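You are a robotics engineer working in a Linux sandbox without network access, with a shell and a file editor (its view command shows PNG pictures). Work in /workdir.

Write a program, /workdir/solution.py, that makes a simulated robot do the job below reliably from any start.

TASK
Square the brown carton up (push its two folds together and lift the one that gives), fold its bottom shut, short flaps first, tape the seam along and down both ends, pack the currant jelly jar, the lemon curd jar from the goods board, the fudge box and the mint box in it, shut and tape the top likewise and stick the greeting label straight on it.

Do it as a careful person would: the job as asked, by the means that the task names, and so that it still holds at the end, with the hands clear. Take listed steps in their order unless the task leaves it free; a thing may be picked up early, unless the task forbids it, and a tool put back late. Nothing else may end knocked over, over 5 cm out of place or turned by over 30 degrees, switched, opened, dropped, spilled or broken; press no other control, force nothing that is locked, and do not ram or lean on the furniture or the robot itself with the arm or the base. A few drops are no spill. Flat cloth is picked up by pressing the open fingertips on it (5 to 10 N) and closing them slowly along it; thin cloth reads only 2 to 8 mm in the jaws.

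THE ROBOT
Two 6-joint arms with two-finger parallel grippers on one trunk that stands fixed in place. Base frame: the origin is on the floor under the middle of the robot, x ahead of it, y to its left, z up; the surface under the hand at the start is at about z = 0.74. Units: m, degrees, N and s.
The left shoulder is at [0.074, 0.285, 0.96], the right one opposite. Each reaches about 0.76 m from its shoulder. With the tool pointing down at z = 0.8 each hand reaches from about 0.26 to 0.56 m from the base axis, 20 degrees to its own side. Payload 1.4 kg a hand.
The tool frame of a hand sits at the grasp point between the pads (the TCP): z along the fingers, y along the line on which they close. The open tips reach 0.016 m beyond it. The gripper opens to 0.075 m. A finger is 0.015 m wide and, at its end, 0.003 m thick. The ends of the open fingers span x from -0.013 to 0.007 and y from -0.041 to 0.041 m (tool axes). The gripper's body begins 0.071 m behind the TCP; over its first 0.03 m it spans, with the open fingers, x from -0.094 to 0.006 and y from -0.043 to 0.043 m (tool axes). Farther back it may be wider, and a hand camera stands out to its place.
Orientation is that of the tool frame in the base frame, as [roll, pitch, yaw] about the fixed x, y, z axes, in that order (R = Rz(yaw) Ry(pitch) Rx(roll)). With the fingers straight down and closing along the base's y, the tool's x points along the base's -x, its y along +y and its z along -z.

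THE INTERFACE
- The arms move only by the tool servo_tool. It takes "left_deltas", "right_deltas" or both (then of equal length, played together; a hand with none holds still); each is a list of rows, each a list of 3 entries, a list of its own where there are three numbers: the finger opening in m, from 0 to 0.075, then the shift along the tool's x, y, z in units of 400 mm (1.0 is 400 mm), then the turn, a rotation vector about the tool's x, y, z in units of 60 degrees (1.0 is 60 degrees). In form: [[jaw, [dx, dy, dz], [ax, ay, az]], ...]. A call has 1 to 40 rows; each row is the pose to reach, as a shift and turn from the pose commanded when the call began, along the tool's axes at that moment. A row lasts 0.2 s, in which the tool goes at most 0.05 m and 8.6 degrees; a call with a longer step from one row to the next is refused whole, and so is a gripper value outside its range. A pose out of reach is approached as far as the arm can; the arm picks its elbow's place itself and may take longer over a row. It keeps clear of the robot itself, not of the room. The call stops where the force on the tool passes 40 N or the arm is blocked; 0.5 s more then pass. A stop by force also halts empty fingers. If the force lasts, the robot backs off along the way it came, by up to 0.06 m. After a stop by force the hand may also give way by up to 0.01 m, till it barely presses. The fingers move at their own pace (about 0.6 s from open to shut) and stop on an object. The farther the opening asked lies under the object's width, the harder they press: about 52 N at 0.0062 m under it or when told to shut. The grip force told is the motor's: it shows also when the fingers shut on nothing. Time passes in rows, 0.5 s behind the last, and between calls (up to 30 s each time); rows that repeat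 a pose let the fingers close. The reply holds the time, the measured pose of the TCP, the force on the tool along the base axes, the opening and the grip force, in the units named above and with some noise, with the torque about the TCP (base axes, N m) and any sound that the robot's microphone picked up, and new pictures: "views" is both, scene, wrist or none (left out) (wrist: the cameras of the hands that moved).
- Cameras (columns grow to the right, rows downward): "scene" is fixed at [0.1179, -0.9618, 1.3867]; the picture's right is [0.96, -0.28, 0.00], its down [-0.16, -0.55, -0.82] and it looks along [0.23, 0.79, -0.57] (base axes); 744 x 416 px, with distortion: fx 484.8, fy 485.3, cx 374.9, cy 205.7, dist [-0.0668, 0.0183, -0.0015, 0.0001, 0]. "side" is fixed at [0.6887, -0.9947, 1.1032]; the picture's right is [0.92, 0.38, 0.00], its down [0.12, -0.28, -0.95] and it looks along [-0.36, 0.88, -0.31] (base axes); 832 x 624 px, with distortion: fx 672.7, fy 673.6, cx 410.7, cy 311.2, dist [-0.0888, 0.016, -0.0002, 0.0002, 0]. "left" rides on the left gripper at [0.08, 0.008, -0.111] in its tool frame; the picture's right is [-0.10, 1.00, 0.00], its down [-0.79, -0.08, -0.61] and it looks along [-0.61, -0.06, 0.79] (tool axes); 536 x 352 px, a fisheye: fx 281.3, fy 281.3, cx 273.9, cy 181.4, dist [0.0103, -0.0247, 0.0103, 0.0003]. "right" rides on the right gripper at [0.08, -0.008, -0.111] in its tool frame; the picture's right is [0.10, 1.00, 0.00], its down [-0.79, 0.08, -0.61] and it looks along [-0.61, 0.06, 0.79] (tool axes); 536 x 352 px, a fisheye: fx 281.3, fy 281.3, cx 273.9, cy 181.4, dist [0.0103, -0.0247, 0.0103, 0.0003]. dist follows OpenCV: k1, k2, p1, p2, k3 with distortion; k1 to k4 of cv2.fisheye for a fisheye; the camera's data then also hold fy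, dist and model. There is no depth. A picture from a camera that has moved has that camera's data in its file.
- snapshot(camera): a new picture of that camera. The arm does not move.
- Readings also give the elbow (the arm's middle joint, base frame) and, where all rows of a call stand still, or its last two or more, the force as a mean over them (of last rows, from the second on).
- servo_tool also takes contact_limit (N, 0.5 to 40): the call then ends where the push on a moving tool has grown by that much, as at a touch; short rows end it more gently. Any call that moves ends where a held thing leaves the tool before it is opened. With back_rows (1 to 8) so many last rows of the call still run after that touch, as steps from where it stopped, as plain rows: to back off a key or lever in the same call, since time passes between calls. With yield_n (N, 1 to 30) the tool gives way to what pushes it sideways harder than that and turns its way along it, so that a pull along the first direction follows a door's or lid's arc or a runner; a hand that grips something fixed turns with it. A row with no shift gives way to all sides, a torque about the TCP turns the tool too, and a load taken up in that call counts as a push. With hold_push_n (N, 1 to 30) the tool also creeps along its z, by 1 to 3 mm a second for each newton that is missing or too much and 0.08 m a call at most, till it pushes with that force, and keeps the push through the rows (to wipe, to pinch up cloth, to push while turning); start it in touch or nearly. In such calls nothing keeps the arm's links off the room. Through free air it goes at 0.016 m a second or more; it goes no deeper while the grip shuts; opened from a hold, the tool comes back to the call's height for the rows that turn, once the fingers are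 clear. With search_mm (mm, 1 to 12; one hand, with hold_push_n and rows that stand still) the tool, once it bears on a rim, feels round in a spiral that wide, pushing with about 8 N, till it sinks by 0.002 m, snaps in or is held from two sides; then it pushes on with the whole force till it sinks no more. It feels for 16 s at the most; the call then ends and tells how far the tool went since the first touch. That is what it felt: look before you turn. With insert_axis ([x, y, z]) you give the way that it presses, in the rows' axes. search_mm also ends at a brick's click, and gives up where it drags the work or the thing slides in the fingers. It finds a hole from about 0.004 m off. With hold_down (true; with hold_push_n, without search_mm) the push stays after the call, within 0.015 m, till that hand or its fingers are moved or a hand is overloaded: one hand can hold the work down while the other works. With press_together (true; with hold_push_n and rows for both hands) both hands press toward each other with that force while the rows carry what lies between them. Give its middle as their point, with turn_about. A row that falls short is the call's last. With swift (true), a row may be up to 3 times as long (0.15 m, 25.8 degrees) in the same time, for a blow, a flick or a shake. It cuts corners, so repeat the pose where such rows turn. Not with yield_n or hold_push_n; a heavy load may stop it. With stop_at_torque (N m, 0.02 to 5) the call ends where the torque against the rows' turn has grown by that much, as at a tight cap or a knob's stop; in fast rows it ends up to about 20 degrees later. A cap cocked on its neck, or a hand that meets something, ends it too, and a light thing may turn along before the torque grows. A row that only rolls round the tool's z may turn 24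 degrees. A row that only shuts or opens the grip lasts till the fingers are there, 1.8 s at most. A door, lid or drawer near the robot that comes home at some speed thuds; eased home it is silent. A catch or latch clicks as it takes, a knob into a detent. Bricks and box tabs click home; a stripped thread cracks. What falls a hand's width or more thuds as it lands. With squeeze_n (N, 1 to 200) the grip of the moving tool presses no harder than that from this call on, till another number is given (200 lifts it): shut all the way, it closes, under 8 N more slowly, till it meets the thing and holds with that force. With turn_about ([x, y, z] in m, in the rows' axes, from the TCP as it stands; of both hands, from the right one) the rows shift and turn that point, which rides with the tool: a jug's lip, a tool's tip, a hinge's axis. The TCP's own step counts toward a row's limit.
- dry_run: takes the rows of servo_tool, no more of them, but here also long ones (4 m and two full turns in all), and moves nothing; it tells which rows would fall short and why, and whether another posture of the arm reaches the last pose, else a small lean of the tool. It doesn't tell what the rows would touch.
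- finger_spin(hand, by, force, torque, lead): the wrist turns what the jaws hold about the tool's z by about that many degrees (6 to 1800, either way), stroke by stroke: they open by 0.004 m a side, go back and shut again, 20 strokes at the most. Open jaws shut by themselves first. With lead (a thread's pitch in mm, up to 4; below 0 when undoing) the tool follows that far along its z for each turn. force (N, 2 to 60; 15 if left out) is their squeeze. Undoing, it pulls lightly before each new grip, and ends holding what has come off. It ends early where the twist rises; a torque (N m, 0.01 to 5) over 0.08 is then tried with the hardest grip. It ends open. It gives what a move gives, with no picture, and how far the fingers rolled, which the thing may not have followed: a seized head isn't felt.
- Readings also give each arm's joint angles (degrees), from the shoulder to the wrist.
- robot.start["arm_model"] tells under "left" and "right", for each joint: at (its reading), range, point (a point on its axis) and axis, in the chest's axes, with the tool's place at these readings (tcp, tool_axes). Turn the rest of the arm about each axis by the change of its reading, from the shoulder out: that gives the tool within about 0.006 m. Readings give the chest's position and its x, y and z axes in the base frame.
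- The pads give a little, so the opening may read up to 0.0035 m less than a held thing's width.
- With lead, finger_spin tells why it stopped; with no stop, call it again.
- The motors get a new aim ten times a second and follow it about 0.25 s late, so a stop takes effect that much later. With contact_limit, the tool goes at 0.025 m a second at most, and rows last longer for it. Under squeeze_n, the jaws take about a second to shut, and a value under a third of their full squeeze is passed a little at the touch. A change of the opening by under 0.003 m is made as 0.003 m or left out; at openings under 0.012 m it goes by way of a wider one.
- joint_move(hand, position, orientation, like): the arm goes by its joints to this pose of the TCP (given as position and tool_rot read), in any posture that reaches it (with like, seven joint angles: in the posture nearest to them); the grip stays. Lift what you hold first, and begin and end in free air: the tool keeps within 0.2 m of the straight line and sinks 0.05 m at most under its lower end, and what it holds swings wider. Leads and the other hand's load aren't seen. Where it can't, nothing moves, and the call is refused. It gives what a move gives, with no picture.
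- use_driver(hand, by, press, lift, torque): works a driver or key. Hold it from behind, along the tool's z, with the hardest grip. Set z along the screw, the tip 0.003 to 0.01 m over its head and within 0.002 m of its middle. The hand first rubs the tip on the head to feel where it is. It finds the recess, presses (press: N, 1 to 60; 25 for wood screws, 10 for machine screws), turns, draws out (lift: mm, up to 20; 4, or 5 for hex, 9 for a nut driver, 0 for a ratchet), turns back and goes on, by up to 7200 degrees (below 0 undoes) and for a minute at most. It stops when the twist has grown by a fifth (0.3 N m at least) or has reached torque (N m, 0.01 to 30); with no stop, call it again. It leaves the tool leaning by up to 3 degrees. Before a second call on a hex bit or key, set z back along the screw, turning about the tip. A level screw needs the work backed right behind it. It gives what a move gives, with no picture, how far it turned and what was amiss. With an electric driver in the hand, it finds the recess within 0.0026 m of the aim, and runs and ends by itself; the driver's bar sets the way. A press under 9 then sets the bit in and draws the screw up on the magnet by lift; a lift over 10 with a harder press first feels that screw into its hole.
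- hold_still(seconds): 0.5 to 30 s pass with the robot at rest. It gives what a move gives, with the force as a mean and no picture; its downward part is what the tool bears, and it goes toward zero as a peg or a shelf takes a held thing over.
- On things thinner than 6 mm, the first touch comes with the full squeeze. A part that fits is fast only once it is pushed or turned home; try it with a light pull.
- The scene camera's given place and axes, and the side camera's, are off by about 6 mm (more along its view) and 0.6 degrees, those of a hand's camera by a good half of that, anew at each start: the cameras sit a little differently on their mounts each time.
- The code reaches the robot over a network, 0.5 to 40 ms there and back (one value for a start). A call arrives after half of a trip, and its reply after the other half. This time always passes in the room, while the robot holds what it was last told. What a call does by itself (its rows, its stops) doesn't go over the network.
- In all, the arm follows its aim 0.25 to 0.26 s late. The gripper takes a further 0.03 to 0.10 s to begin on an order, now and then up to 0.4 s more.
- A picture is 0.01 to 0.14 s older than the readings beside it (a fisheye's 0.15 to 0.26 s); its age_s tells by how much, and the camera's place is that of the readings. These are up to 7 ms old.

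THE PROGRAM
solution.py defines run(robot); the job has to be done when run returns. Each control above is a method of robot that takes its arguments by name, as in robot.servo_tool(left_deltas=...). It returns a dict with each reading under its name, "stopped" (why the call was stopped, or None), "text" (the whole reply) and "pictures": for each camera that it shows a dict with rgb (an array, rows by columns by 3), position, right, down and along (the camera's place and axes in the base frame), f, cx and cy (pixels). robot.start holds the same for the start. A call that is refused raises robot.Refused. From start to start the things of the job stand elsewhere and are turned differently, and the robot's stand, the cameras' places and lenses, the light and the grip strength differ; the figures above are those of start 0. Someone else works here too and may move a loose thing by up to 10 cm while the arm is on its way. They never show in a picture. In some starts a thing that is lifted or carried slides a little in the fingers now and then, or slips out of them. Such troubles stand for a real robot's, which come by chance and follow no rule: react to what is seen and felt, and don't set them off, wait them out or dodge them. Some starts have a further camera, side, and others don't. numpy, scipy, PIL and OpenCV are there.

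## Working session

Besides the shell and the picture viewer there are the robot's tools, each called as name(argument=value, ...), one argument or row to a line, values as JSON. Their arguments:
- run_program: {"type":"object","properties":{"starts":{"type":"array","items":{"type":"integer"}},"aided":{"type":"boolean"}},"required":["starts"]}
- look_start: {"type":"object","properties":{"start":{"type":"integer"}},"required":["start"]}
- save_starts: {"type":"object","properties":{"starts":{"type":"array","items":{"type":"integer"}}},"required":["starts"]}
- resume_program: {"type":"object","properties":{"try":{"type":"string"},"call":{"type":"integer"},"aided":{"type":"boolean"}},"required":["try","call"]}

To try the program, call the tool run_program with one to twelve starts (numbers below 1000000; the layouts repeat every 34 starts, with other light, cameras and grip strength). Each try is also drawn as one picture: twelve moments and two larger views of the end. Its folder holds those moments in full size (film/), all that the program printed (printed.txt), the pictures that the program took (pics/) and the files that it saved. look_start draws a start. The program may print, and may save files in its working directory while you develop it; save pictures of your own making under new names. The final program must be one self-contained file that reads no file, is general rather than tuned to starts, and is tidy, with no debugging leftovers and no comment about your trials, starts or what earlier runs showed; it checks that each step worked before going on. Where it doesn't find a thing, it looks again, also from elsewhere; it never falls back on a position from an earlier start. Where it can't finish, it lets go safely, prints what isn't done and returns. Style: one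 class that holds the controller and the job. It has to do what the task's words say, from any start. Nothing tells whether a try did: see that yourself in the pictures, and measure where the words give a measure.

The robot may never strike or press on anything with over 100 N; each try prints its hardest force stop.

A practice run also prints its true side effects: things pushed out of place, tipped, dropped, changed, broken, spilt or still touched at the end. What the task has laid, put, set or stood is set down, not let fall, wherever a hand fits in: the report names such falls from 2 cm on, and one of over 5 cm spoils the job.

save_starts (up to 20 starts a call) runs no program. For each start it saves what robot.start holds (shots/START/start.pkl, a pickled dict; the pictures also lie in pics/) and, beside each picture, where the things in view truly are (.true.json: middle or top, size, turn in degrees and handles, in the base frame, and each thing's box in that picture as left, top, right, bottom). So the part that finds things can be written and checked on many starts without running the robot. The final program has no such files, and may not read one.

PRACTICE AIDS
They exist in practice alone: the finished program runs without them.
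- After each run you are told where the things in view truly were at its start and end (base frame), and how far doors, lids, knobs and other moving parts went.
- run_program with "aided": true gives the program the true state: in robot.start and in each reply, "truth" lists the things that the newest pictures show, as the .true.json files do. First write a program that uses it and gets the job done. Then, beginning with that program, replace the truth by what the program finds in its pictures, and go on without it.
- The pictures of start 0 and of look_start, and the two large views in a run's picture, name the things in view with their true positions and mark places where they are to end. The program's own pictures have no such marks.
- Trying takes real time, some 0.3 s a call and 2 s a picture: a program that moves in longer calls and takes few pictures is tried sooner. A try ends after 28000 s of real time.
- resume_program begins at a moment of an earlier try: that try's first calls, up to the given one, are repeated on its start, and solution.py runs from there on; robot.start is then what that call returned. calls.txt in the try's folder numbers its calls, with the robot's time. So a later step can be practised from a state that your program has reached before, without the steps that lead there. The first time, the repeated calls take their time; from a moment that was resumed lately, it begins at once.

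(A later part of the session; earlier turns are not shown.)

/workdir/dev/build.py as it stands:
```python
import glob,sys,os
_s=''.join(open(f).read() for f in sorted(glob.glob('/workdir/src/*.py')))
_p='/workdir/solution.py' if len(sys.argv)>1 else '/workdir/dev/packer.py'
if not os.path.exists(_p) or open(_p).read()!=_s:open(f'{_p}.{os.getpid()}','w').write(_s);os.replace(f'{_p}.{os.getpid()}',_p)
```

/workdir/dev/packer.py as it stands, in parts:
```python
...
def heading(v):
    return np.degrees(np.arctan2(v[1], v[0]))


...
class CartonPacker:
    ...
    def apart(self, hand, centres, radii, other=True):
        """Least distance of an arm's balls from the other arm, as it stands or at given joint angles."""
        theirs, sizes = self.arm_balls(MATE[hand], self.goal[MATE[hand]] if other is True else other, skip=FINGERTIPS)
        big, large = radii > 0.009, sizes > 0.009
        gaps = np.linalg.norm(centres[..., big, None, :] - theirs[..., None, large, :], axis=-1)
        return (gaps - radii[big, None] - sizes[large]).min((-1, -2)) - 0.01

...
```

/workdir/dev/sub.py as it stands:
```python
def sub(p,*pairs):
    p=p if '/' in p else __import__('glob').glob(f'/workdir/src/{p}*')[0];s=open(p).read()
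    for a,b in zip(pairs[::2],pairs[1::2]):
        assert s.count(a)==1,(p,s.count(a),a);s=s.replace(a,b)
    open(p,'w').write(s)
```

```bash
cd /workdir; python3 - <<'E'
import sys;sys.path.insert(0,'/workdir/dev')
from sub import sub
sub('00_','''# Where, with either end up, and at what angle of the seam to the right arm both arms reach the carton and keep apart.
WORK_PLACE, WORK_ANGLE = {"bottom": (0.43, -0.145), "top": (0.45, -0.195)}, 116''','''# Where, with either end up, and at what heading of the seam both arms reach the carton best and keep apart.
WORK_PLACE, WORK_HEADING = {"bottom": (0.43, -0.145), "top": (0.445, -0.195)}, {"bottom": 138, "top": 131}''')
sub('72_','''        yaws = heading((xy - self.base["right"][:2]).T) + WORK_ANGLE
''','''        x, y = (xy - WORK_PLACE[end]).T
        yaws = WORK_HEADING[end] + 105 * y
''','''        x, y = (xy - WORK_PLACE[end]).T
        cramped''','''        cramped''','np.hypot(2 * x, y - cramped)','np.hypot(2 * x - 0.6 * np.minimum(y, 0) * (end == "bottom"), y - cramped)')
E
sed -n 3,22p src/72_carry.py; python3 dev/build.py; cd dev; export OMP_NUM_THREADS=1; python3 onpaper.py 0 3 9 20 24 25 > ../tmp/a.txt 2>&1 & python3 onpaper.py 16 18 21 31 32 5 > ../tmp/b.txt 2>&1; wait; cat ../tmp/a.txt ../tmp/b.txt
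```

```text
    def work_places(self, end, taping=False):
        """Frames of the standing carton, that end up, at which both arms can work on it, and what each costs."""
        xy = WORK_PLACE[end] + lattice(np.arange(-0.06, 0.061, 0.01), np.arange(-0.2, 0.13, 0.01))
        x, y = (xy - WORK_PLACE[end]).T
        yaws = WORK_HEADING[end] + 105 * y
        spots = pose(np.insert(xy, 2, TABLE + 0.02, 1), spin(2, yaws))
        needed = np.vstack([lattice([-0.15, 0.15], np.linspace(-0.09, 0.09, 7), [0.02]),
                            lattice(np.linspace(-0.11, 0.11, 7), [-0.15, 0.1], [-0.015])])
        room = self.room(place(spots, needed), ("carton", "tape gun") + self.packed)
        cramped = np.minimum(x, 0) * (end == "top")
        best = np.argmin(np.hypot(2 * x - 0.6 * np.minimum(y, 0) * (end == "bottom"), y - cramped) + 8 * np.maximum(0.02 - room, 0)
                         + 8 * np.maximum(self.edge + 0.115 - xy[:, 0], 0))
        centre = np.r_[xy[best], TABLE + (0.127 if end == "bottom" else SHUT)]
        yaw = yaws[best] + 300 * cramped[best] * (not taping)
        return [(pose(centre, spin(2, yaw + turn + half) @ spin(0, 90 - 90 * ENDS[end])), 0.0002 * abs(turn))
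                for turn in (0, -10, 10, 25, 45, -30, 65, -55, 90) for half in (0, 180)]

    def flap_grips(self, side, reach=(0.052,), slants=np.arange(-70, 71, 10)):
        """Tool poses, in a flap's frame, that take it by its faces, and the choices that they stand for."""
0 [ 0.38 -0.25] | drag squa6 | carrR10 | creaR9 creaR6 hold8 long12 long12 | gunR12 gunR12 shut11 stea12 stea12 | P7@129>112 P10@112>112 P10@112>112 P-1@112>107 | packR8 slot4 | packR8 slot4 | packR0 slot5 | packR3 slot4 | creaR12 creaR0 hold8 long7 long12 | P8@107>125 gunR12 gunR12 shut11 stea12 stea12 | labeL6 | gunR12 | | 987s/70s
3 [ 0.44 -0.19] | squa8 | carrR10 | creaR9 creaR6 hold8 long12 long12 | gunR12 gunR12 shut11 stea12 stea12 | P0@134>112 P10@112>112 P10@112>112 P8@112>131 | packL8 packR8 slot4 | packR4 slot4 | packL8 packR8 slot5 | packL8 packR8 slot4 | creaR12 creaR0 hold8 long4 long12 | gunR12 gunR12 shut11 stea12 stea11 | labeL6 | gunR12 | | 1002s/72s
9 [ 0.44 -0.21] | drag squa7 | carrR10 | creaR9 creaR6 hold8 long12 long12 | gunR12 gunR12 shut11 stea12 stea3 | P2@124>119 P7@119>112 P10@112>112 P10@112>112 P10@112>122 | packR8 slot4 | packR8 slot4 | packR3 slot5 | P1@122>126 packR8 slot4 | creaR12 creaR0 hold8 long6 long12 | gunR12 gunR12 shut11 stea12 stea12 | labeL6 | gunR12 | | 1009s/68s
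20 [ 0.4  -0.23] | drag drag squa8 (route 8s rest:651) | carrR10 | creaR9 creaR6 hold8 long12 long12 | gunR12 gunR12 shut11 stea12 stea12 | P0@135>112 P10@112>112 P10@112>112 P10@112>115 | packR8 slot4 (route 3s lower_in:2077) | packR8 slot4 | packL8 packR8 slot5 | packL8 packR8 slot4 | creaR12 creaR0 hold8 long5 long12 | P10@115>127 gunR12 gunR12 shut11 stea12 stea12 | labeL6 | gunR12 | | 1048s/88s
24 [ 0.4  -0.23] | drag squa8 | carrR10 | creaR9 creaR6 hold8 long12 long12 | gunR12 gunR12 shut11 stea12 stea12 | P5@136>119 P10@119>119 P10@119>119 P10@119>115 | packR8 slot4 | packL8 packR8 slot4 | packL8 packR8 slot5 | packL8 packR8 slot4 | creaR12 creaR0 hold8 long5 long12 | P10@115>127 gunR12 gunR12 shut11 stea12 stea12 | labeL6 | gunR12 | | 1050s/90s
25 [ 0.42 -0.21] | drag squa5 | carrR10 | creaR9 creaR6 hold8 long12 long12 | gunR12 gunR12 shut11 stea12 stea12 | P1@129>117 P10@117>117 P10@117>117 P10@117>119 | packR8 slot4 (route 3s lower_in:2077) | packR8 slot4 | packR8 slot5 | packR8 slot4 | creaR12 creaR0 hold8 long4 long12 | P10@119>129 gunR12 gunR12 shut11 stea12 stea12 | labeL6 | gunR12 | | 997s/76s
16 [ 0.4  -0.23] | drag squa8 | carrR10 | creaR9 creaR6 hold8 long12 long12 | gunR12 gunR12 shut11 stea12 stea12 | P8@140>129 P10@129>129 P4@129>117 P10@117>117 P10@117>115 | packL8 packR8 slot4 | packL8 packR8 slot4 | packL8 packR8 slot5 | packL8 packR8 slot4 | creaR12 creaR0 hold8 long5 long12 | P9@115>127 gunR12 gunR12 shut11 stea12 stea12 | labeL6 | gunR12 | | 1082s/83s
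18 [ 0.44 -0.2 ] | drag drag squa6 | carrR10 | creaR9 creaR6 hold8 long12 long12 | gunR12 gunR12 shut11 stea12 stea12 | P5@138>120 P10@120>120 P10@120>120 P1@120>125 | packR8 slot4 | packL8 packR8 slot4 | packL8 packR8 slot5 | packL8 packR8 slot3 | creaR12 creaR0 hold8 long9 long12 | P9@125>130 gunR12 gunR12 shut11 stea12 stea10 | labeL6 | gunR12 | | 1071s/93s
21 [ 0.42 -0.21] | drag squa8 | carrR10 | creaR9 creaR6 hold8 long12 long12 | gunR12 gunR12 shut11 stea12 stea12 | P1@136>112 P10@112>112 P10@112>112 P9@112>120 | packL8 packR8 slot4 (route 3s lower_in:2077) | packL8 packR8 slot4 | packL8 packR8 slot5 | packR-1 slot4 | creaR12 creaR0 hold8 long2 long12 | P4@120>129 gunR12 gunR12 shut11 stea12 stea12 | labeL6 | gunR12 | | 1055s/83s
31 [ 0.48 -0.18] | squa8 | carrR10 | creaR7 creaR6 hold8 long12 long12 | gunR12 gunR12 shut11 stea12 stea12 | P-7@48>30 P10@120>120 P10@120>120 P7@120>128 | packL8 packR8 slot4 | packL8 packR8 slot4 | packL8 packR8 slot5 | packL8 packR8 slot-4 | creaR12 creaR0 hold8 long12 long12 | gunR12 gunR12 shut11 stea12 stea10 | labeL6 | gunR12 | | 1021s/75s
32 [ 0.44 -0.19] | squa8 | carrR10 | creaR9 creaR6 hold8 long12 long12 | gunR12 gunR12 shut11 stea12 stea12 | P6@138>120 P10@120>120 P10@120>120 P1@120>131 | packL8 packR8 slot4 | packL8 packR8 slot4 | packL8 packR8 slot5 | packL8 packR8 slot4 | creaR12 creaR0 hold8 long4 long12 | gunR12 gunR12 shut11 stea12 stea11 | labeL6 | gunR12 | | 1014s/75s
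5 [ 0.44 -0.19] | squa8 (route 4s rest:651) | carrR10 | creaR9 creaR6 hold8 long12 long12 | gunR12 gunR12 shut11 stea12 stea12 | P9@135>119 P10@119>119 P10@119>119 P7@119>131 | packR8 slot4 (route 5s lower_in:2077) | packL8 packR8 slot4 | packL8 packR8 slot5 | packL8 packR8 slot4 | creaR12 creaR0 hold8 long4 long12 | gunR12 gunR12 shut11 stea12 stea11 | labeL6 | gunR12 | | 1006s/69s
```

```bash
cd /workdir; cat src/70_square.py src/82_label.py; sed -n 1,60p runs/081_start39/log.txt | cut -c1-170 | sed -n '12,60p'
```

```text
    # ------------------------------------------------------------------ squaring up

    def ground(self, frame):
        """A frame on the table at a lying carton's left fold: x toward its right fold, y toward its top."""
        fold = place(frame, self.wall("front", self.shear)[0][:3, 3] - LENGTH / 2 * EX)
        return pose(np.r_[fold[:2], TABLE], spin(2, heading(frame[:3, 0])))

    @staticmethod
    def fold_arc(ground, angles):
        """Where a fingertip meets the right fold as the right wall is raised."""
        angles = np.asarray(angles, float)
        return place(ground, [LENGTH, -0.106, 0] + WIDTH * spin(1, -angles)[..., 0]) + 0.001 * UP

    def room(self, points, but=("carton",)):
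        """Least distance of points [..., point] from the things on the table."""
        others = [box for name, box in self.obstacles.items() if not name.startswith(but + ("table",))]
        return np.min([self.distance(points, box).min(-1) for box in others], 0)

    def plan_squaring(self, frame):
        """The left fingertip pins the strip of the front flap that sticks out, the right one swings the fold up."""
        ground = self.ground(frame)
        along, lean, tilt, roll = options([0.12, 0.1, 0.08], [36, 41], np.arange(-49, 22, 7), [0, 180])
        axes = spin(1, tilt) @ spin(0, lean) @ DOWN @ spin(2, roll)
        corner = np.c_[np.where(axes[:, 2, 0] < 0, 0.006, -0.005), 0.003 * np.sign(axes[:, 1, 1]), TIP + 0 * lean]
        pins = pose(np.outer(along, EX), axes) @ pose(-corner)
        steps = np.stack([ground @ shifted(pins, [0, y, 0.007]) for y in (-0.143, -0.123)], 1)
        swept = block(ground @ pose([0.13, 0.008, 0.08]), [0.46, 0.25, 0.16])
        cost = 0.03 * (0.12 - along) + 0.00003 * np.abs(tilt) + 0.0003 * (lean - 36)
        pin, pin_worth = self.choose("left", steps, cost, 0.008, jaw=0, skip=FINGERTIPS, ignore=["carton"],
                                     other=False, extra=[swept])
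        lean, tilt, roll = options([8, 16, 24], np.arange(-50, 51, 10), [90, -90])
        axes = ground[:3, :3] @ spin(0, tilt) @ spin(1, lean) @ DOWN @ spin(2, roll)
        arc = self.fold_arc(ground, [2, 2, 45, 90, 133]) + np.outer([0.015, 0, 0, 0, 0], ground[:3, 0])
        swing, swing_worth = self.stance("right", arc, axes, 0.00002 * np.abs(tilt) + 0.0001 * np.abs(lean - 16), 0.008,
                                         ignore=["carton"], other=self.solve("left", steps[pin, 1])[0])
        return SimpleNamespace(pin=pins[pin], corner=corner[pin], swing=swing, worth=min(pin_worth, swing_worth))

    def squaring_place(self):
        """The nearest place for the flat carton at which it can be squared and then picked up."""
        frame = self.at["carton"]
        x, y, yaw = options(np.arange(-0.1, 0.17, 0.02), np.arange(-0.12, 0.13, 0.02), np.arange(-135, -74, 7.5))
        turn = wrap(yaw - heading(frame[:3, 0]))
        effort = np.r_[0, 0.03 + np.hypot(x, y) + 0.0015 * np.abs(turn)]
        moves, turn = np.vstack([0 * UP, np.c_[x, y, 0 * x]]), np.r_[0, turn]
        rim = lattice(np.linspace(-0.18, 0.18, 11), [0], np.linspace(-0.128, 0.128, 9))
        overbent = lattice([1 / 3, 2 / 3, 1], np.linspace(-0.12, 0.12, 7)) @ [[-0.1, -0.11, 0], [0, 0, 1]] - 0.18 * EX
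        way = [pose(frame[:3, 3] + t * moves, spin(2, t * turn) @ frame[:3, :3]) for t in (0.25, 0.5, 0.75, 1)]
        frames, first = way[-1], min(self.room(place(frame, rim)), 0.015)
        slack = np.min([self.room(place(part, rim)) - first for part in way]
                       + [self.room(place(frames, overbent)) - 0.012, frames[:, 0, 3] - self.edge - 0.12], 0)
        rated = []
        for k in np.argsort(effort - 10 * np.minimum(slack, 0))[:150]:
            worth = min(slack[k] + 0.006, self.plan_squaring(frames[k]).worth)
            if worth > 0:
                tube, shear, self.shear = self.sheared(frames[k], SPRUNG), self.shear, SPRUNG
                worth = min(worth, self.plan_carry(tube, self.work_places("bottom")).worth)
                self.shear = shear
            if worth > 0.004:
                return frames[k]
            rated.append((worth - 0.01 * effort[k], k))
        return frames[max(rated)[1]]

    def drag(self, target):
        """Slide the flat carton toward a frame under two pressing fingertips, turning it by 45 degrees at most."""
        frame = self.at["carton"]
        share = 45 / max(45, abs(wrap(heading(target[:3, 0]) - heading(frame[:3, 0]))))
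        frames = [blend(frame, target, t) for t in np.linspace(0, share, 4)]
        spots = lattice(np.arange(-0.15, 0.16, 0.03), [-0.004], np.arange(-0.09, 0.1, 0.03))
        ways = np.stack([place(f, spots) for f in frames], 1)
        strain = {h: (np.abs(np.linalg.norm((ways - self.base[h])[..., :2], axis=-1) - 0.42).max(1) ** 2
                      + np.maximum(0.33 - ways[..., 0].min(1), 0)) for h in HANDS}
        apart = (ways[:, None, :, 1] - ways[None, :, :, 1]).min(-1)
        chosen = np.argmin(strain["left"][:, None] + strain["right"] + np.maximum(0.17 - apart, 0))
        ways, tools, other = dict(zip(HANDS, ways[list(divmod(chosen, len(spots)))])), {}, False
        for hand in HANDS:
            axes, _ = self.stance(hand, ways[hand], cost=0.02 * STANCES[:, 2, 2], ignore=["carton"], other=other)
            tools[hand] = tip_at(ways[hand], axes)
            other = self.solve(hand, tools[hand])[0]
        self.make_way("left", tools["left"])
        for hand in HANDS:
            self.go(hand, shifted(tools[hand][0], 0.015 * UP), 0)
        self.line(*(tools[h][0] for h in HANDS), speed=0.02)
        self.lean(left=-7 * UP, right=-7 * UP)
        push = {h: [2.5 * unit(ways[h][k + 1] - ways[h][k] + 1e-9) - 7 * UP for k in (0, 1, 2, 2)] for h in HANDS}
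        self.line(*(tools[h][1:] for h in HANDS), speed=0.04, push=push)
        self.lean(left=0 * UP, right=0 * UP)
        self.line(*(shifted(self.aimed(h), 0.04 * UP) for h in HANDS))
        self.inspect(frames[-1])

    def pin_and_swing(self, lift):
        """Open the lying carton past square, so that its creases set; give up where it slips or does not give."""
        frame = self.at["carton"]
        plan, ground, start = self.plan_squaring(frame), self.ground(frame), 90 - self.shear
        right, top = ground[:3, 0], ground[:3, 1]

        def pin(y, z):
            return ground @ shifted(plan.pin, [0, y, z + lift])

        def fold(angles, away=0.0):
            return tip_at(self.fold_arc(ground, angles) + away * unit(2 * right + UP), plan.swing)

        self.make_way("right", fold(start))
        self.go("right", shifted(fold(start, 0.025), 0.03 * UP), 0)
        self.go("left", pin(-0.143, 0.022), 0)
        self.line(left=pin(-0.14, 0.007), speed=0.03)
        self.settle("left", within=0.001)
        self.line(left=pin(-0.118, 0.008), speed=0.02, hold=1)
        self.bearing["left"] = plan.corner
        self.line(left=pin(-0.118, 0.005 - lift), speed=0.02, push={"left": -3 * UP})
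        self.lean(left=-12 * UP)
        seen, fit = self.size_up([self.snap(h) for h in HANDS], shifted(frame, 0.003 * top), 0.01)
        if fit > SURE:
            frame, ground = seen, self.ground(seen)
        self.line(right=shifted(fold(start), 0.012 * right), speed=0.04)
        self.settle("right")
        self.line(right=fold(start), speed=0.02)
        reached = start
        for angle in [start] + [a for a in (10, 20, 35, 55, 75, 95, 115, 133) if a > start + 4]:
            out, onward = (ground[:3, :3] @ spin(1, -angle)).T[[0, 2]]
            force = np.interp(angle, [0, 90, 110], [-7, -3, 0]) * out + np.interp(angle, [2, 20, 90], [0, 4, 3]) * onward
            went = self.line([self.aimed("left")], [fold(angle)], speed=0.06, hold=3 if angle == start else 1,
                             push={"right": force, "left": -12 * UP - (force @ right) * right})
            if not went or np.linalg.norm(self.miss("right")) > 0.03 or self.miss("right") @ out < -0.013:
                break
            reached = angle
        back = np.linspace(reached, max(reached - 48, start), 4)[1:]
        self.line(right=fold(back), speed=0.08, push={"right": [0 * UP] * 3})
        self.line(right=fold(back[-1], 0.04))
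        self.lean(left=0 * UP)
        self.line(left=shifted(self.aimed("left"), 0.02 * UP - 0.015 * top), speed=0.05)
        self.bearing["left"] = TIP * UP
        shear = min(self.shear, 148 - reached)
        frame, self.shear = self.sheared(frame, shear), shear
        self.inspect(frame, slack=21)

    def square(self):
        """Open the flat carton into a tube, pinning it a little higher or lower each time that it fails."""
        lifts = [0, -0.002, 0.002, -0.004]
        while self.shear >= 28:
            if not lifts:
                raise Unfinished("the carton does not open")
            for stroke in range(5 if self.shear > 80 else 0):
                target = self.squaring_place()
                if np.abs(target - self.at["carton"]).max() < 0.001:
                    break
                self.drag(target)
            self.pin_and_swing(lifts.pop(0))

    # ------------------------------------------------------------------ the label

    def label_arc(self, angles):
        """Frames of the label, level and along the seam, as the pinched end comes down about the end that is stuck."""
        angles = np.radians(angles)
        shift = np.c_[0.096 - 0.095 * np.cos(angles), 0 * angles - 0.022, 0.095 * np.sin(angles) - 0.0745]
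        return self.seam("top") @ pose(matrix=spin(2, 180)) @ pose(shift)

    def plan_label(self):
        """The left hand pinches the end that overhangs the feeder, tilting the sheet about its short axis only."""
        tilt, turn, roll = options([22, 28, 34], np.arange(-50, 51, 10), [1, -1])
        grips = tip_at([-0.039, 0, 0.0745], spin(1, tilt) @ spin(2, turn) @ aim(EX, np.outer(roll, EY)))
        taken = self.at["label"] @ grips
        tools = np.stack([backed(taken, 0.05), taken] + [frame @ grips for frame in self.label_arc([50, 6])], 1)
        best, worth = self.choose("left", tools, 0.00005 * np.abs(turn) + 0.0002 * np.abs(tilt - 28), 0.006, jaw=0.014,
                                  skip=FINGERTIPS, ignore=["label"], other=False)
        return SimpleNamespace(hand="left", grip=grips[best], worth=worth)

    def peel_label(self):
        """Pinch the label's free end and draw it off its feeder."""
        grip = self.reach_for("label", self.plan_label, 0.03, 0.05).grip
        frame = self.at["label"]
        self.line(left=frame @ grip, speed=0.03)
        self.settle("left")
        self.grip("left", 0, squeeze_n=200)
        self.line(left=frame @ shifted(grip, [-0.03, 0, 0.01]), speed=0.03)
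        self.line(left=frame @ shifted(grip, [-0.1, 0, 0.06]), speed=0.05)
        self.take("label", "left", inverse(grip), 0, np.array([(0, 0, 0.05, 0.035), (0.03, 0, 0.02, 0.035)]))

    def dab(self, spot, axes):
        """Press the right fingertips on a spot."""
        self.line(right=[shifted(self.aimed("right"), 0.012 * UP), tip_at(spot + 0.012 * UP, axes)], speed=0.05,
                  push={"right": [0 * UP] * 4})
        self.line(right=tip_at(spot, axes), speed=0.02)
        self.lean(right=-6 * UP)

    def lay_label(self):
        """Lay the label on the top from its hanging end, pin that down, let go and press the rest on."""
        arc = self.label_arc([52, 45, 35, 25, 15, 6]) @ inverse(self.load["left"].frame)
        self.go("left", shifted(arc[0], 0.015 * UP), speed=0.15)
        self.settle("left")
        self.line(left=arc[1:], speed=0.03)
        self.load["left"] = None
        spots = place(self.label_arc([0])[0], lattice([0.035, 0.005, -0.025, -0.047], [0], [0.0745]))
        axes, _ = self.stance("right", spots[:1], cost=0.01 * STANCES[:, 2, 2], enough=0.02, ignore=["carton"],
                              extra=[block(self.at["carton"], [0.217, 0.157, 0.085])])
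        self.go("right", tip_at(spots[0] + 0.02 * UP, axes), 0)
        self.settle("right", within=0.004, tries=1)
        self.dab(spots[0], axes)
        self.jaw["left"] = 0.014
        self.line(left=shifted(arc[-1], 0.007 * UP), hold=3)
        self.line(left=shifted(backed(arc[-1], 0.03), 0.012 * UP), speed=0.03)
        self.line(left=shifted(backed(arc[-1], 0.07), 0.03 * UP), speed=0.05)
        self.rest("left")
        for spot in spots[1:]:
            self.dab(spot, axes)
        self.line(right=shifted(self.aimed("right"), 0.04 * UP), speed=0.05, push={"right": [0 * UP] * 4})

    def stick_label(self):
        """Move the label from its feeder to the carton's top and see that it lies there."""
        self.bring("top", 0.05, 14, True)
        self.rest("right")
        self.peel_label()
        self.lay_label()
        lying, views = self.label_arc([0])[0], []
        for hand in HANDS[::-1] * 2:
            views.append(self.lookout(hand, place(lying, 0.0745 * UP), 0.28, 70, views))
            if self.confirm(views, "label", lying, 0.02) is not None:
                return
        raise Unfinished("the label is not seen on the carton")
[29] 36s confirm tape gun 20 fit 1.02 moved[-0 -1] err[3 5] 0
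[29] 36s confirm label 20 fit 1.35 moved[-2 0] err[-2 2] -0
[29] 36s confirm fudge box 20 fit 1.10 moved[-1 1] err[-2 3] 0
[29] 36s confirm mint box 20 fit 1.13 moved[-1 0] err[-2 2] 0
[29] 36s confirm currant jelly jar 20 fit 0.85 moved[-1 0] err[-2 2] 0
[29] 36s confirm lemon curd jar 20 fit 0.93 moved[-1 -2] err[-2 2] 0
[29] 36s confirm carton 20 fit 0.59 moved[-1 -4] 
[29] 36s flat [458 -257 746] -101 err [0 3 -0] [-0 0 0] shear 88/88 fit 0.00 
[29] 36s real 156 cpu 44 CK s0
[30] 70s pin_and_swing:1390 r[314 -435 788] e[-1 0 1] o5/1 r0 w0.0 
[31] 76s pin_and_swing:1391 l[325 -164 756] e[-3 1 -5] o2/1 r1 w0.0 
[32] 77s pin_and_swing:1392 l[328 -169 748] e[-2 -3 3] o7/1 r0 w0.0 
[35] 83s pin_and_swing:1394 l[351 -171 749] e[-0 -1 3] o5/0 r0 w0.0 
[36] 83s pin_and_swing:1396 l[351 -177 747] e[-2 -1 2] o21/3 r1 w0.0 
[37] 85s pin_and_swing:1397 l[350 -177 745] e[-4 -1 0] o79/11 r1 w0.0 
[40] 87s pin_and_swing:1401 r[317 -425 746] e[-1 0 0] o5/1 r0 w0.0 
[41] 88s pin_and_swing:1403 r[316 -411 743] e[-4 3 -3] o5/1 r1 w0.0 
[42] 90s pin_and_swing:1408 l[346 -177 745] e[-7 -1 0] o68/12 r2 w0.0 r[319 -382 751] e[-0 32 5] o3/1 r7 w0.0 
[43] 91s pin_and_swing:1414 r[316 -406 745] e[-3 7 -2] o6/1 r1 w0.0 
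[44] 92s pin_and_swing:1415 r[312 -449 763] e[-1 0 -2] o6/1 r1 w0.0 
[45] 93s pin_and_swing:1416 l[350 -178 744] e[-3 -2 -1] o5/1 r1 w0.0 
[46] 94s pin_and_swing:1417 l[338 -172 761] e[-0 1 -4] o8/1 r1 w0.0 
[47] 96s lookout:1148 l[402 -145 901] e[-1 1 -3] o10/1 r0 w0.0 
[49] 98s lookout:1148 r[367 -335 917] e[-0 -0 -1] o6/1 r0 w0.0 
[50] 98s pin_and_swing(2) [472 -238 746] -108 err [-0 4 -0] [-0 0 0] shear 88/88 fit 0.63 
[51] 103s pin_and_swing:1390 r[305 -394 786] e[-2 2 -1] o3/1 r0 w0.0 
[52] 104s pin_and_swing:1391 l[355 -131 757] e[0 -1 -1] o6/1 r0 w0.0 
[53] 105s pin_and_swing:1392 l[356 -132 743] e[-1 -0 -0] o3/0 r0 w0.0 
[56] 111s pin_and_swing:1394 l[378 -139 746] e[-1 -1 2] o4/0 r0 w0.0 
[57] 112s pin_and_swing:1396 l[378 -145 747] e[-1 -1 2] o24/3 r0 w0.0 
[58] 113s pin_and_swing:1397 l[379 -145 748] e[0 -1 3] o84/13 r0 w0.0 
[61] 116s pin_and_swing:1401 r[309 -389 746] e[-1 0 -1] o4/1 r0 w0.0 
[62] 117s pin_and_swing:1403 r[313 -378 746] e[-2 0 -0] o2/1 r1 w0.0 
[63] 118s pin_and_swing:1408 l[376 -146 748] e[-3 -2 3] o76/14 r1 w0.0 r[314 -376 745] e[-1 2 -1] o28/7 r1 w0.0 
[64] 119s pin_and_swing:1408 l[376 -145 748] e[-3 -2 3] o76/14 r1 w0.0 r[314 -374 765] e[-1 2 -2] o30/7 r1 w0.0 
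[65] 121s pin_and_swing:1408 l[376 -145 748] e[-3 -2 3] o75/14 r1 w0.0 r[316 -368 795] e[-1 2 2] o31/7 r1 w0.0 
[66] 122s pin_and_swing:1408 l[376 -146 748] e[-3 -2 3] o76/14 r1 w0.0 r[322 -349 830] e[-1 4 3] o26/6 r1 w0.0 
[67] 124s pin_and_swing:1408 l[376 -146 748] e[-3 -2 3] o77/13 r1 w0.0 r[334 -313 865] e[-2 5 1] o20/5 r1 w0.0 
[68] 126s pin_and_swing:1408 l[377 -146 748] e[-2 -2 3] o78/13 r1 w0.0 r[350 -269 886] e[-2 5 0] o15/3 r1 w0.0 
[69] 128s pin_and_swing:1408 l[377 -146 748] e[-2 -3 3] o80/13 r1 w0.0 r[368 -219 891] e[-1 5 1] o12/2 r1 w0.0 
[70] 129s pin_and_swing:1408 l[377 -147 748] e[-2 -3 3] o80/13 r1 w0.0 r[389 -171 877] e[3 6 -0] o8/2 r1 w0.0 
[71] 131s pin_and_swing:1408 l[377 -146 748] e[-2 -2 3] o81/13 r1 w0.0 r[402 -136 848] e[3 5 -3] o7/1 r1 w0.0 
[72] 133s pin_and_swing:1414 r[361 -248 889] e[1 1 -1] o5/0 r0 w0.0 
[73] 134s pin_and_swing:1415 r[349 -282 907] e[-0 1 -2] o6/1 r1 w0.0 
[74] 135s pin_and_swing:1416 l[379 -145 747] e[0 -1 2] o4/0 r0 w0.0 
[75] 136s pin_and_swing:1417 l[365 -137 762] e[-0 2 -3] o6/0 r0 w0.0 
[76] 139s lookout:1148 l[388 -110 976] e[-1 2 4] o6/1 r0 w0.0 
[78] 142s lookout:1148 r[394 -275 979] e[-1 -1 -2] o7/1 r1 w0.0 
[79] 142s pin_and_swing(2) [491 -190 815] -109 err [-1 3 -0] [0 -0 0] shear 17/17 fit 0.61 
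```

```bash
cd /workdir && ls src && wc -l src/*.py && cat solution.py && cat src/70_square.py
```

```text
00_head.py
10_kin.py
20_move.py
30_cam.py
40_cal.py
50_fit.py
55_scene.py
60_see.py
70_square.py
72_carry.py
74_fold.py
76_tape.py
78_turn.py
80_pack.py
82_label.py
90_run.py
99_tail.py
   246 src/00_head.py
   226 src/10_kin.py
   188 src/20_move.py
    92 src/30_cam.py
   159 src/40_cal.py
   146 src/50_fit.py
   135 src/55_scene.py
   102 src/60_see.py
   148 src/70_square.py
   138 src/72_carry.py
   146 src/74_fold.py
   213 src/76_tape.py
    82 src/78_turn.py
    98 src/80_pack.py
    71 src/82_label.py
    83 src/90_run.py
     3 src/99_tail.py
  2276 total
import sys;sys.path.insert(0,'/workdir/dev')
from trial import *
def run(robot):
    trial(robot)

    # ------------------------------------------------------------------ squaring up

    def ground(self, frame):
        """A frame on the table at a lying carton's left fold: x toward its right fold, y toward its top."""
        fold = place(frame, self.wall("front", self.shear)[0][:3, 3] - LENGTH / 2 * EX)
        return pose(np.r_[fold[:2], TABLE], spin(2, heading(frame[:3, 0])))

    @staticmethod
    def fold_arc(ground, angles):
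        """Where a fingertip meets the right fold as the right wall is raised."""
        angles = np.asarray(angles, float)
        return place(ground, [LENGTH, -0.106, 0] + WIDTH * spin(1, -angles)[..., 0]) + 0.001 * UP

    def room(self, points, but=("carton",)):
        """Least distance of points [..., point] from the things on the table."""
        others = [box for name, box in self.obstacles.items() if not name.startswith(but + ("table",))]
        return np.min([self.distance(points, box).min(-1) for box in others], 0)

    def plan_squaring(self, frame):
        """The left fingertip pins the strip of the front flap that sticks out, the right one swings the fold up."""
        ground = self.ground(frame)
        along, lean, tilt, roll = options([0.12, 0.1, 0.08], [36, 41], np.arange(-49, 22, 7), [0, 180])
        axes = spin(1, tilt) @ spin(0, lean) @ DOWN @ spin(2, roll)
        corner = np.c_[np.where(axes[:, 2, 0] < 0, 0.006, -0.005), 0.003 * np.sign(axes[:, 1, 1]), TIP + 0 * lean]
        pins = pose(np.outer(along, EX), axes) @ pose(-corner)
        steps = np.stack([ground @ shifted(pins, [0, y, 0.007]) for y in (-0.143, -0.123)], 1)
        swept = block(ground @ pose([0.13, 0.008, 0.08]), [0.46, 0.25, 0.16])
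        cost = 0.03 * (0.12 - along) + 0.00003 * np.abs(tilt) + 0.0003 * (lean - 36)
        pin, pin_worth = self.choose("left", steps, cost, 0.008, jaw=0, skip=FINGERTIPS, ignore=["carton"],
                                     other=False, extra=[swept])
        lean, tilt, roll = options([8, 16, 24], np.arange(-50, 51, 10), [90, -90])
        axes = ground[:3, :3] @ spin(0, tilt) @ spin(1, lean) @ DOWN @ spin(2, roll)
        arc = self.fold_arc(ground, [2, 2, 45, 90, 133]) + np.outer([0.015, 0, 0, 0, 0], ground[:3, 0])
        swing, swing_worth = self.stance("right", arc, axes, 0.00002 * np.abs(tilt) + 0.0001 * np.abs(lean - 16), 0.008,
                                         ignore=["carton"], other=self.solve("left", steps[pin, 1])[0])
        return SimpleNamespace(pin=pins[pin], corner=corner[pin], swing=swing, worth=min(pin_worth, swing_worth))

    def squaring_place(self):
        """The nearest place for the flat carton at which it can be squared and then picked up."""
        frame = self.at["carton"]
        x, y, yaw = options(np.arange(-0.1, 0.17, 0.02), np.arange(-0.12, 0.13, 0.02), np.arange(-135, -74, 7.5))
        turn = wrap(yaw - heading(frame[:3, 0]))
        effort = np.r_[0, 0.03 + np.hypot(x, y) + 0.0015 * np.abs(turn)]
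        moves, turn = np.vstack([0 * UP, np.c_[x, y, 0 * x]]), np.r_[0, turn]
        rim = lattice(np.linspace(-0.18, 0.18, 11), [0], np.linspace(-0.128, 0.128, 9))
        overbent = lattice([1 / 3, 2 / 3, 1], np.linspace(-0.12, 0.12, 7)) @ [[-0.1, -0.11, 0], [0, 0, 1]] - 0.18 * EX
        way = [pose(frame[:3, 3] + t * moves, spin(2, t * turn) @ frame[:3, :3]) for t in (0.25, 0.5, 0.75, 1)]
        frames, first = way[-1], min(self.room(place(frame, rim)), 0.015)
        slack = np.min([self.room(place(part, rim)) - first for part in way]
                       + [self.room(place(frames, overbent)) - 0.012, frames[:, 0, 3] - self.edge - 0.12], 0)
        rated = []
        for k in np.argsort(effort - 10 * np.minimum(slack, 0))[:150]:
            worth = min(slack[k] + 0.006, self.plan_squaring(frames[k]).worth)
            if worth > 0:
                tube, shear, self.shear = self.sheared(frames[k], SPRUNG), self.shear, SPRUNG
                worth = min(worth, self.plan_carry(tube, self.work_places("bottom")).worth)
                self.shear = shear
            if worth > 0.004:
                return frames[k]
            rated.append((worth - 0.01 * effort[k], k))
        return frames[max(rated)[1]]

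    def drag(self, target):
        """Slide the flat carton toward a frame under two pressing fingertips, turning it by 45 degrees at most."""
        frame = self.at["carton"]
        share = 45 / max(45, abs(wrap(heading(target[:3, 0]) - heading(frame[:3, 0]))))
        frames = [blend(frame, target, t) for t in np.linspace(0, share, 4)]
        spots = lattice(np.arange(-0.15, 0.16, 0.03), [-0.004], np.arange(-0.09, 0.1, 0.03))
        ways = np.stack([place(f, spots) for f in frames], 1)
        strain = {h: (np.abs(np.linalg.norm((ways - self.base[h])[..., :2], axis=-1) - 0.42).max(1) ** 2
                      + np.maximum(0.33 - ways[..., 0].min(1), 0)) for h in HANDS}
        apart = (ways[:, None, :, 1] - ways[None, :, :, 1]).min(-1)
        chosen = np.argmin(strain["left"][:, None] + strain["right"] + np.maximum(0.17 - apart, 0))
        ways, tools, other = dict(zip(HANDS, ways[list(divmod(chosen, len(spots)))])), {}, False
        for hand in HANDS:
            axes, _ = self.stance(hand, ways[hand], cost=0.02 * STANCES[:, 2, 2], ignore=["carton"], other=other)
            tools[hand] = tip_at(ways[hand], axes)
            other = self.solve(hand, tools[hand])[0]
        self.make_way("left", tools["left"])
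        for hand in HANDS:
            self.go(hand, shifted(tools[hand][0], 0.015 * UP), 0)
        self.line(*(tools[h][0] for h in HANDS), speed=0.02)
        self.lean(left=-7 * UP, right=-7 * UP)
        push = {h: [2.5 * unit(ways[h][k + 1] - ways[h][k] + 1e-9) - 7 * UP for k in (0, 1, 2, 2)] for h in HANDS}
        self.line(*(tools[h][1:] for h in HANDS), speed=0.04, push=push)
        self.lean(left=0 * UP, right=0 * UP)
        self.line(*(shifted(self.aimed(h), 0.04 * UP) for h in HANDS))
        self.inspect(frames[-1])

    def pin_and_swing(self, lift):
        """Open the lying carton past square, so that its creases set; give up where it slips or does not give."""
        frame = self.at["carton"]
        plan, ground, start = self.plan_squaring(frame), self.ground(frame), 90 - self.shear
        right, top = ground[:3, 0], ground[:3, 1]

        def pin(y, z):
            return ground @ shifted(plan.pin, [0, y, z + lift])

        def fold(angles, away=0.0):
            return tip_at(self.fold_arc(ground, angles) + away * unit(2 * right + UP), plan.swing)

        self.make_way("right", fold(start))
        self.go("right", shifted(fold(start, 0.025), 0.03 * UP), 0)
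        self.go("left", pin(-0.143, 0.022), 0)
        self.line(left=pin(-0.14, 0.007), speed=0.03)
        self.settle("left", within=0.001)
        self.line(left=pin(-0.118, 0.008), speed=0.02, hold=1)
        self.bearing["left"] = plan.corner
        self.line(left=pin(-0.118, 0.005 - lift), speed=0.02, push={"left": -3 * UP})
        self.lean(left=-12 * UP)
        seen, fit = self.size_up([self.snap(h) for h in HANDS], shifted(frame, 0.003 * top), 0.01)
        if fit > SURE:
            frame, ground = seen, self.ground(seen)
        self.line(right=shifted(fold(start), 0.012 * right), speed=0.04)
        self.settle("right")
        self.line(right=fold(start), speed=0.02)
        reached = start
        for angle in [start] + [a for a in (10, 20, 35, 55, 75, 95, 115, 133) if a > start + 4]:
            out, onward = (ground[:3, :3] @ spin(1, -angle)).T[[0, 2]]
            force = np.interp(angle, [0, 90, 110], [-7, -3, 0]) * out + np.interp(angle, [2, 20, 90], [0, 4, 3]) * onward
            went = self.line([self.aimed("left")], [fold(angle)], speed=0.06, hold=3 if angle == start else 1,
                             push={"right": force, "left": -12 * UP - (force @ right) * right})
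            if not went or np.linalg.norm(self.miss("right")) > 0.03 or self.miss("right") @ out < -0.013:
                break
            reached = angle
        back = np.linspace(reached, max(reached - 48, start), 4)[1:]
        self.line(right=fold(back), speed=0.08, push={"right": [0 * UP] * 3})
        self.line(right=fold(back[-1], 0.04))
        self.lean(left=0 * UP)
        self.line(left=shifted(self.aimed("left"), 0.02 * UP - 0.015 * top), speed=0.05)
        self.bearing["left"] = TIP * UP
        shear = min(self.shear, 148 - reached)
        frame, self.shear = self.sheared(frame, shear), shear
        self.inspect(frame, slack=21)

    def square(self):
        """Open the flat carton into a tube, pinning it a little higher or lower each time that it fails."""
        lifts = [0, -0.002, 0.002, -0.004]
        while self.shear >= 28:
            if not lifts:
                raise Unfinished("the carton does not open")
            for stroke in range(5 if self.shear > 80 else 0):
                target = self.squaring_place()
                if np.abs(target - self.at["carton"]).max() < 0.001:
                    break
                self.drag(target)
            self.pin_and_swing(lifts.pop(0))
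```

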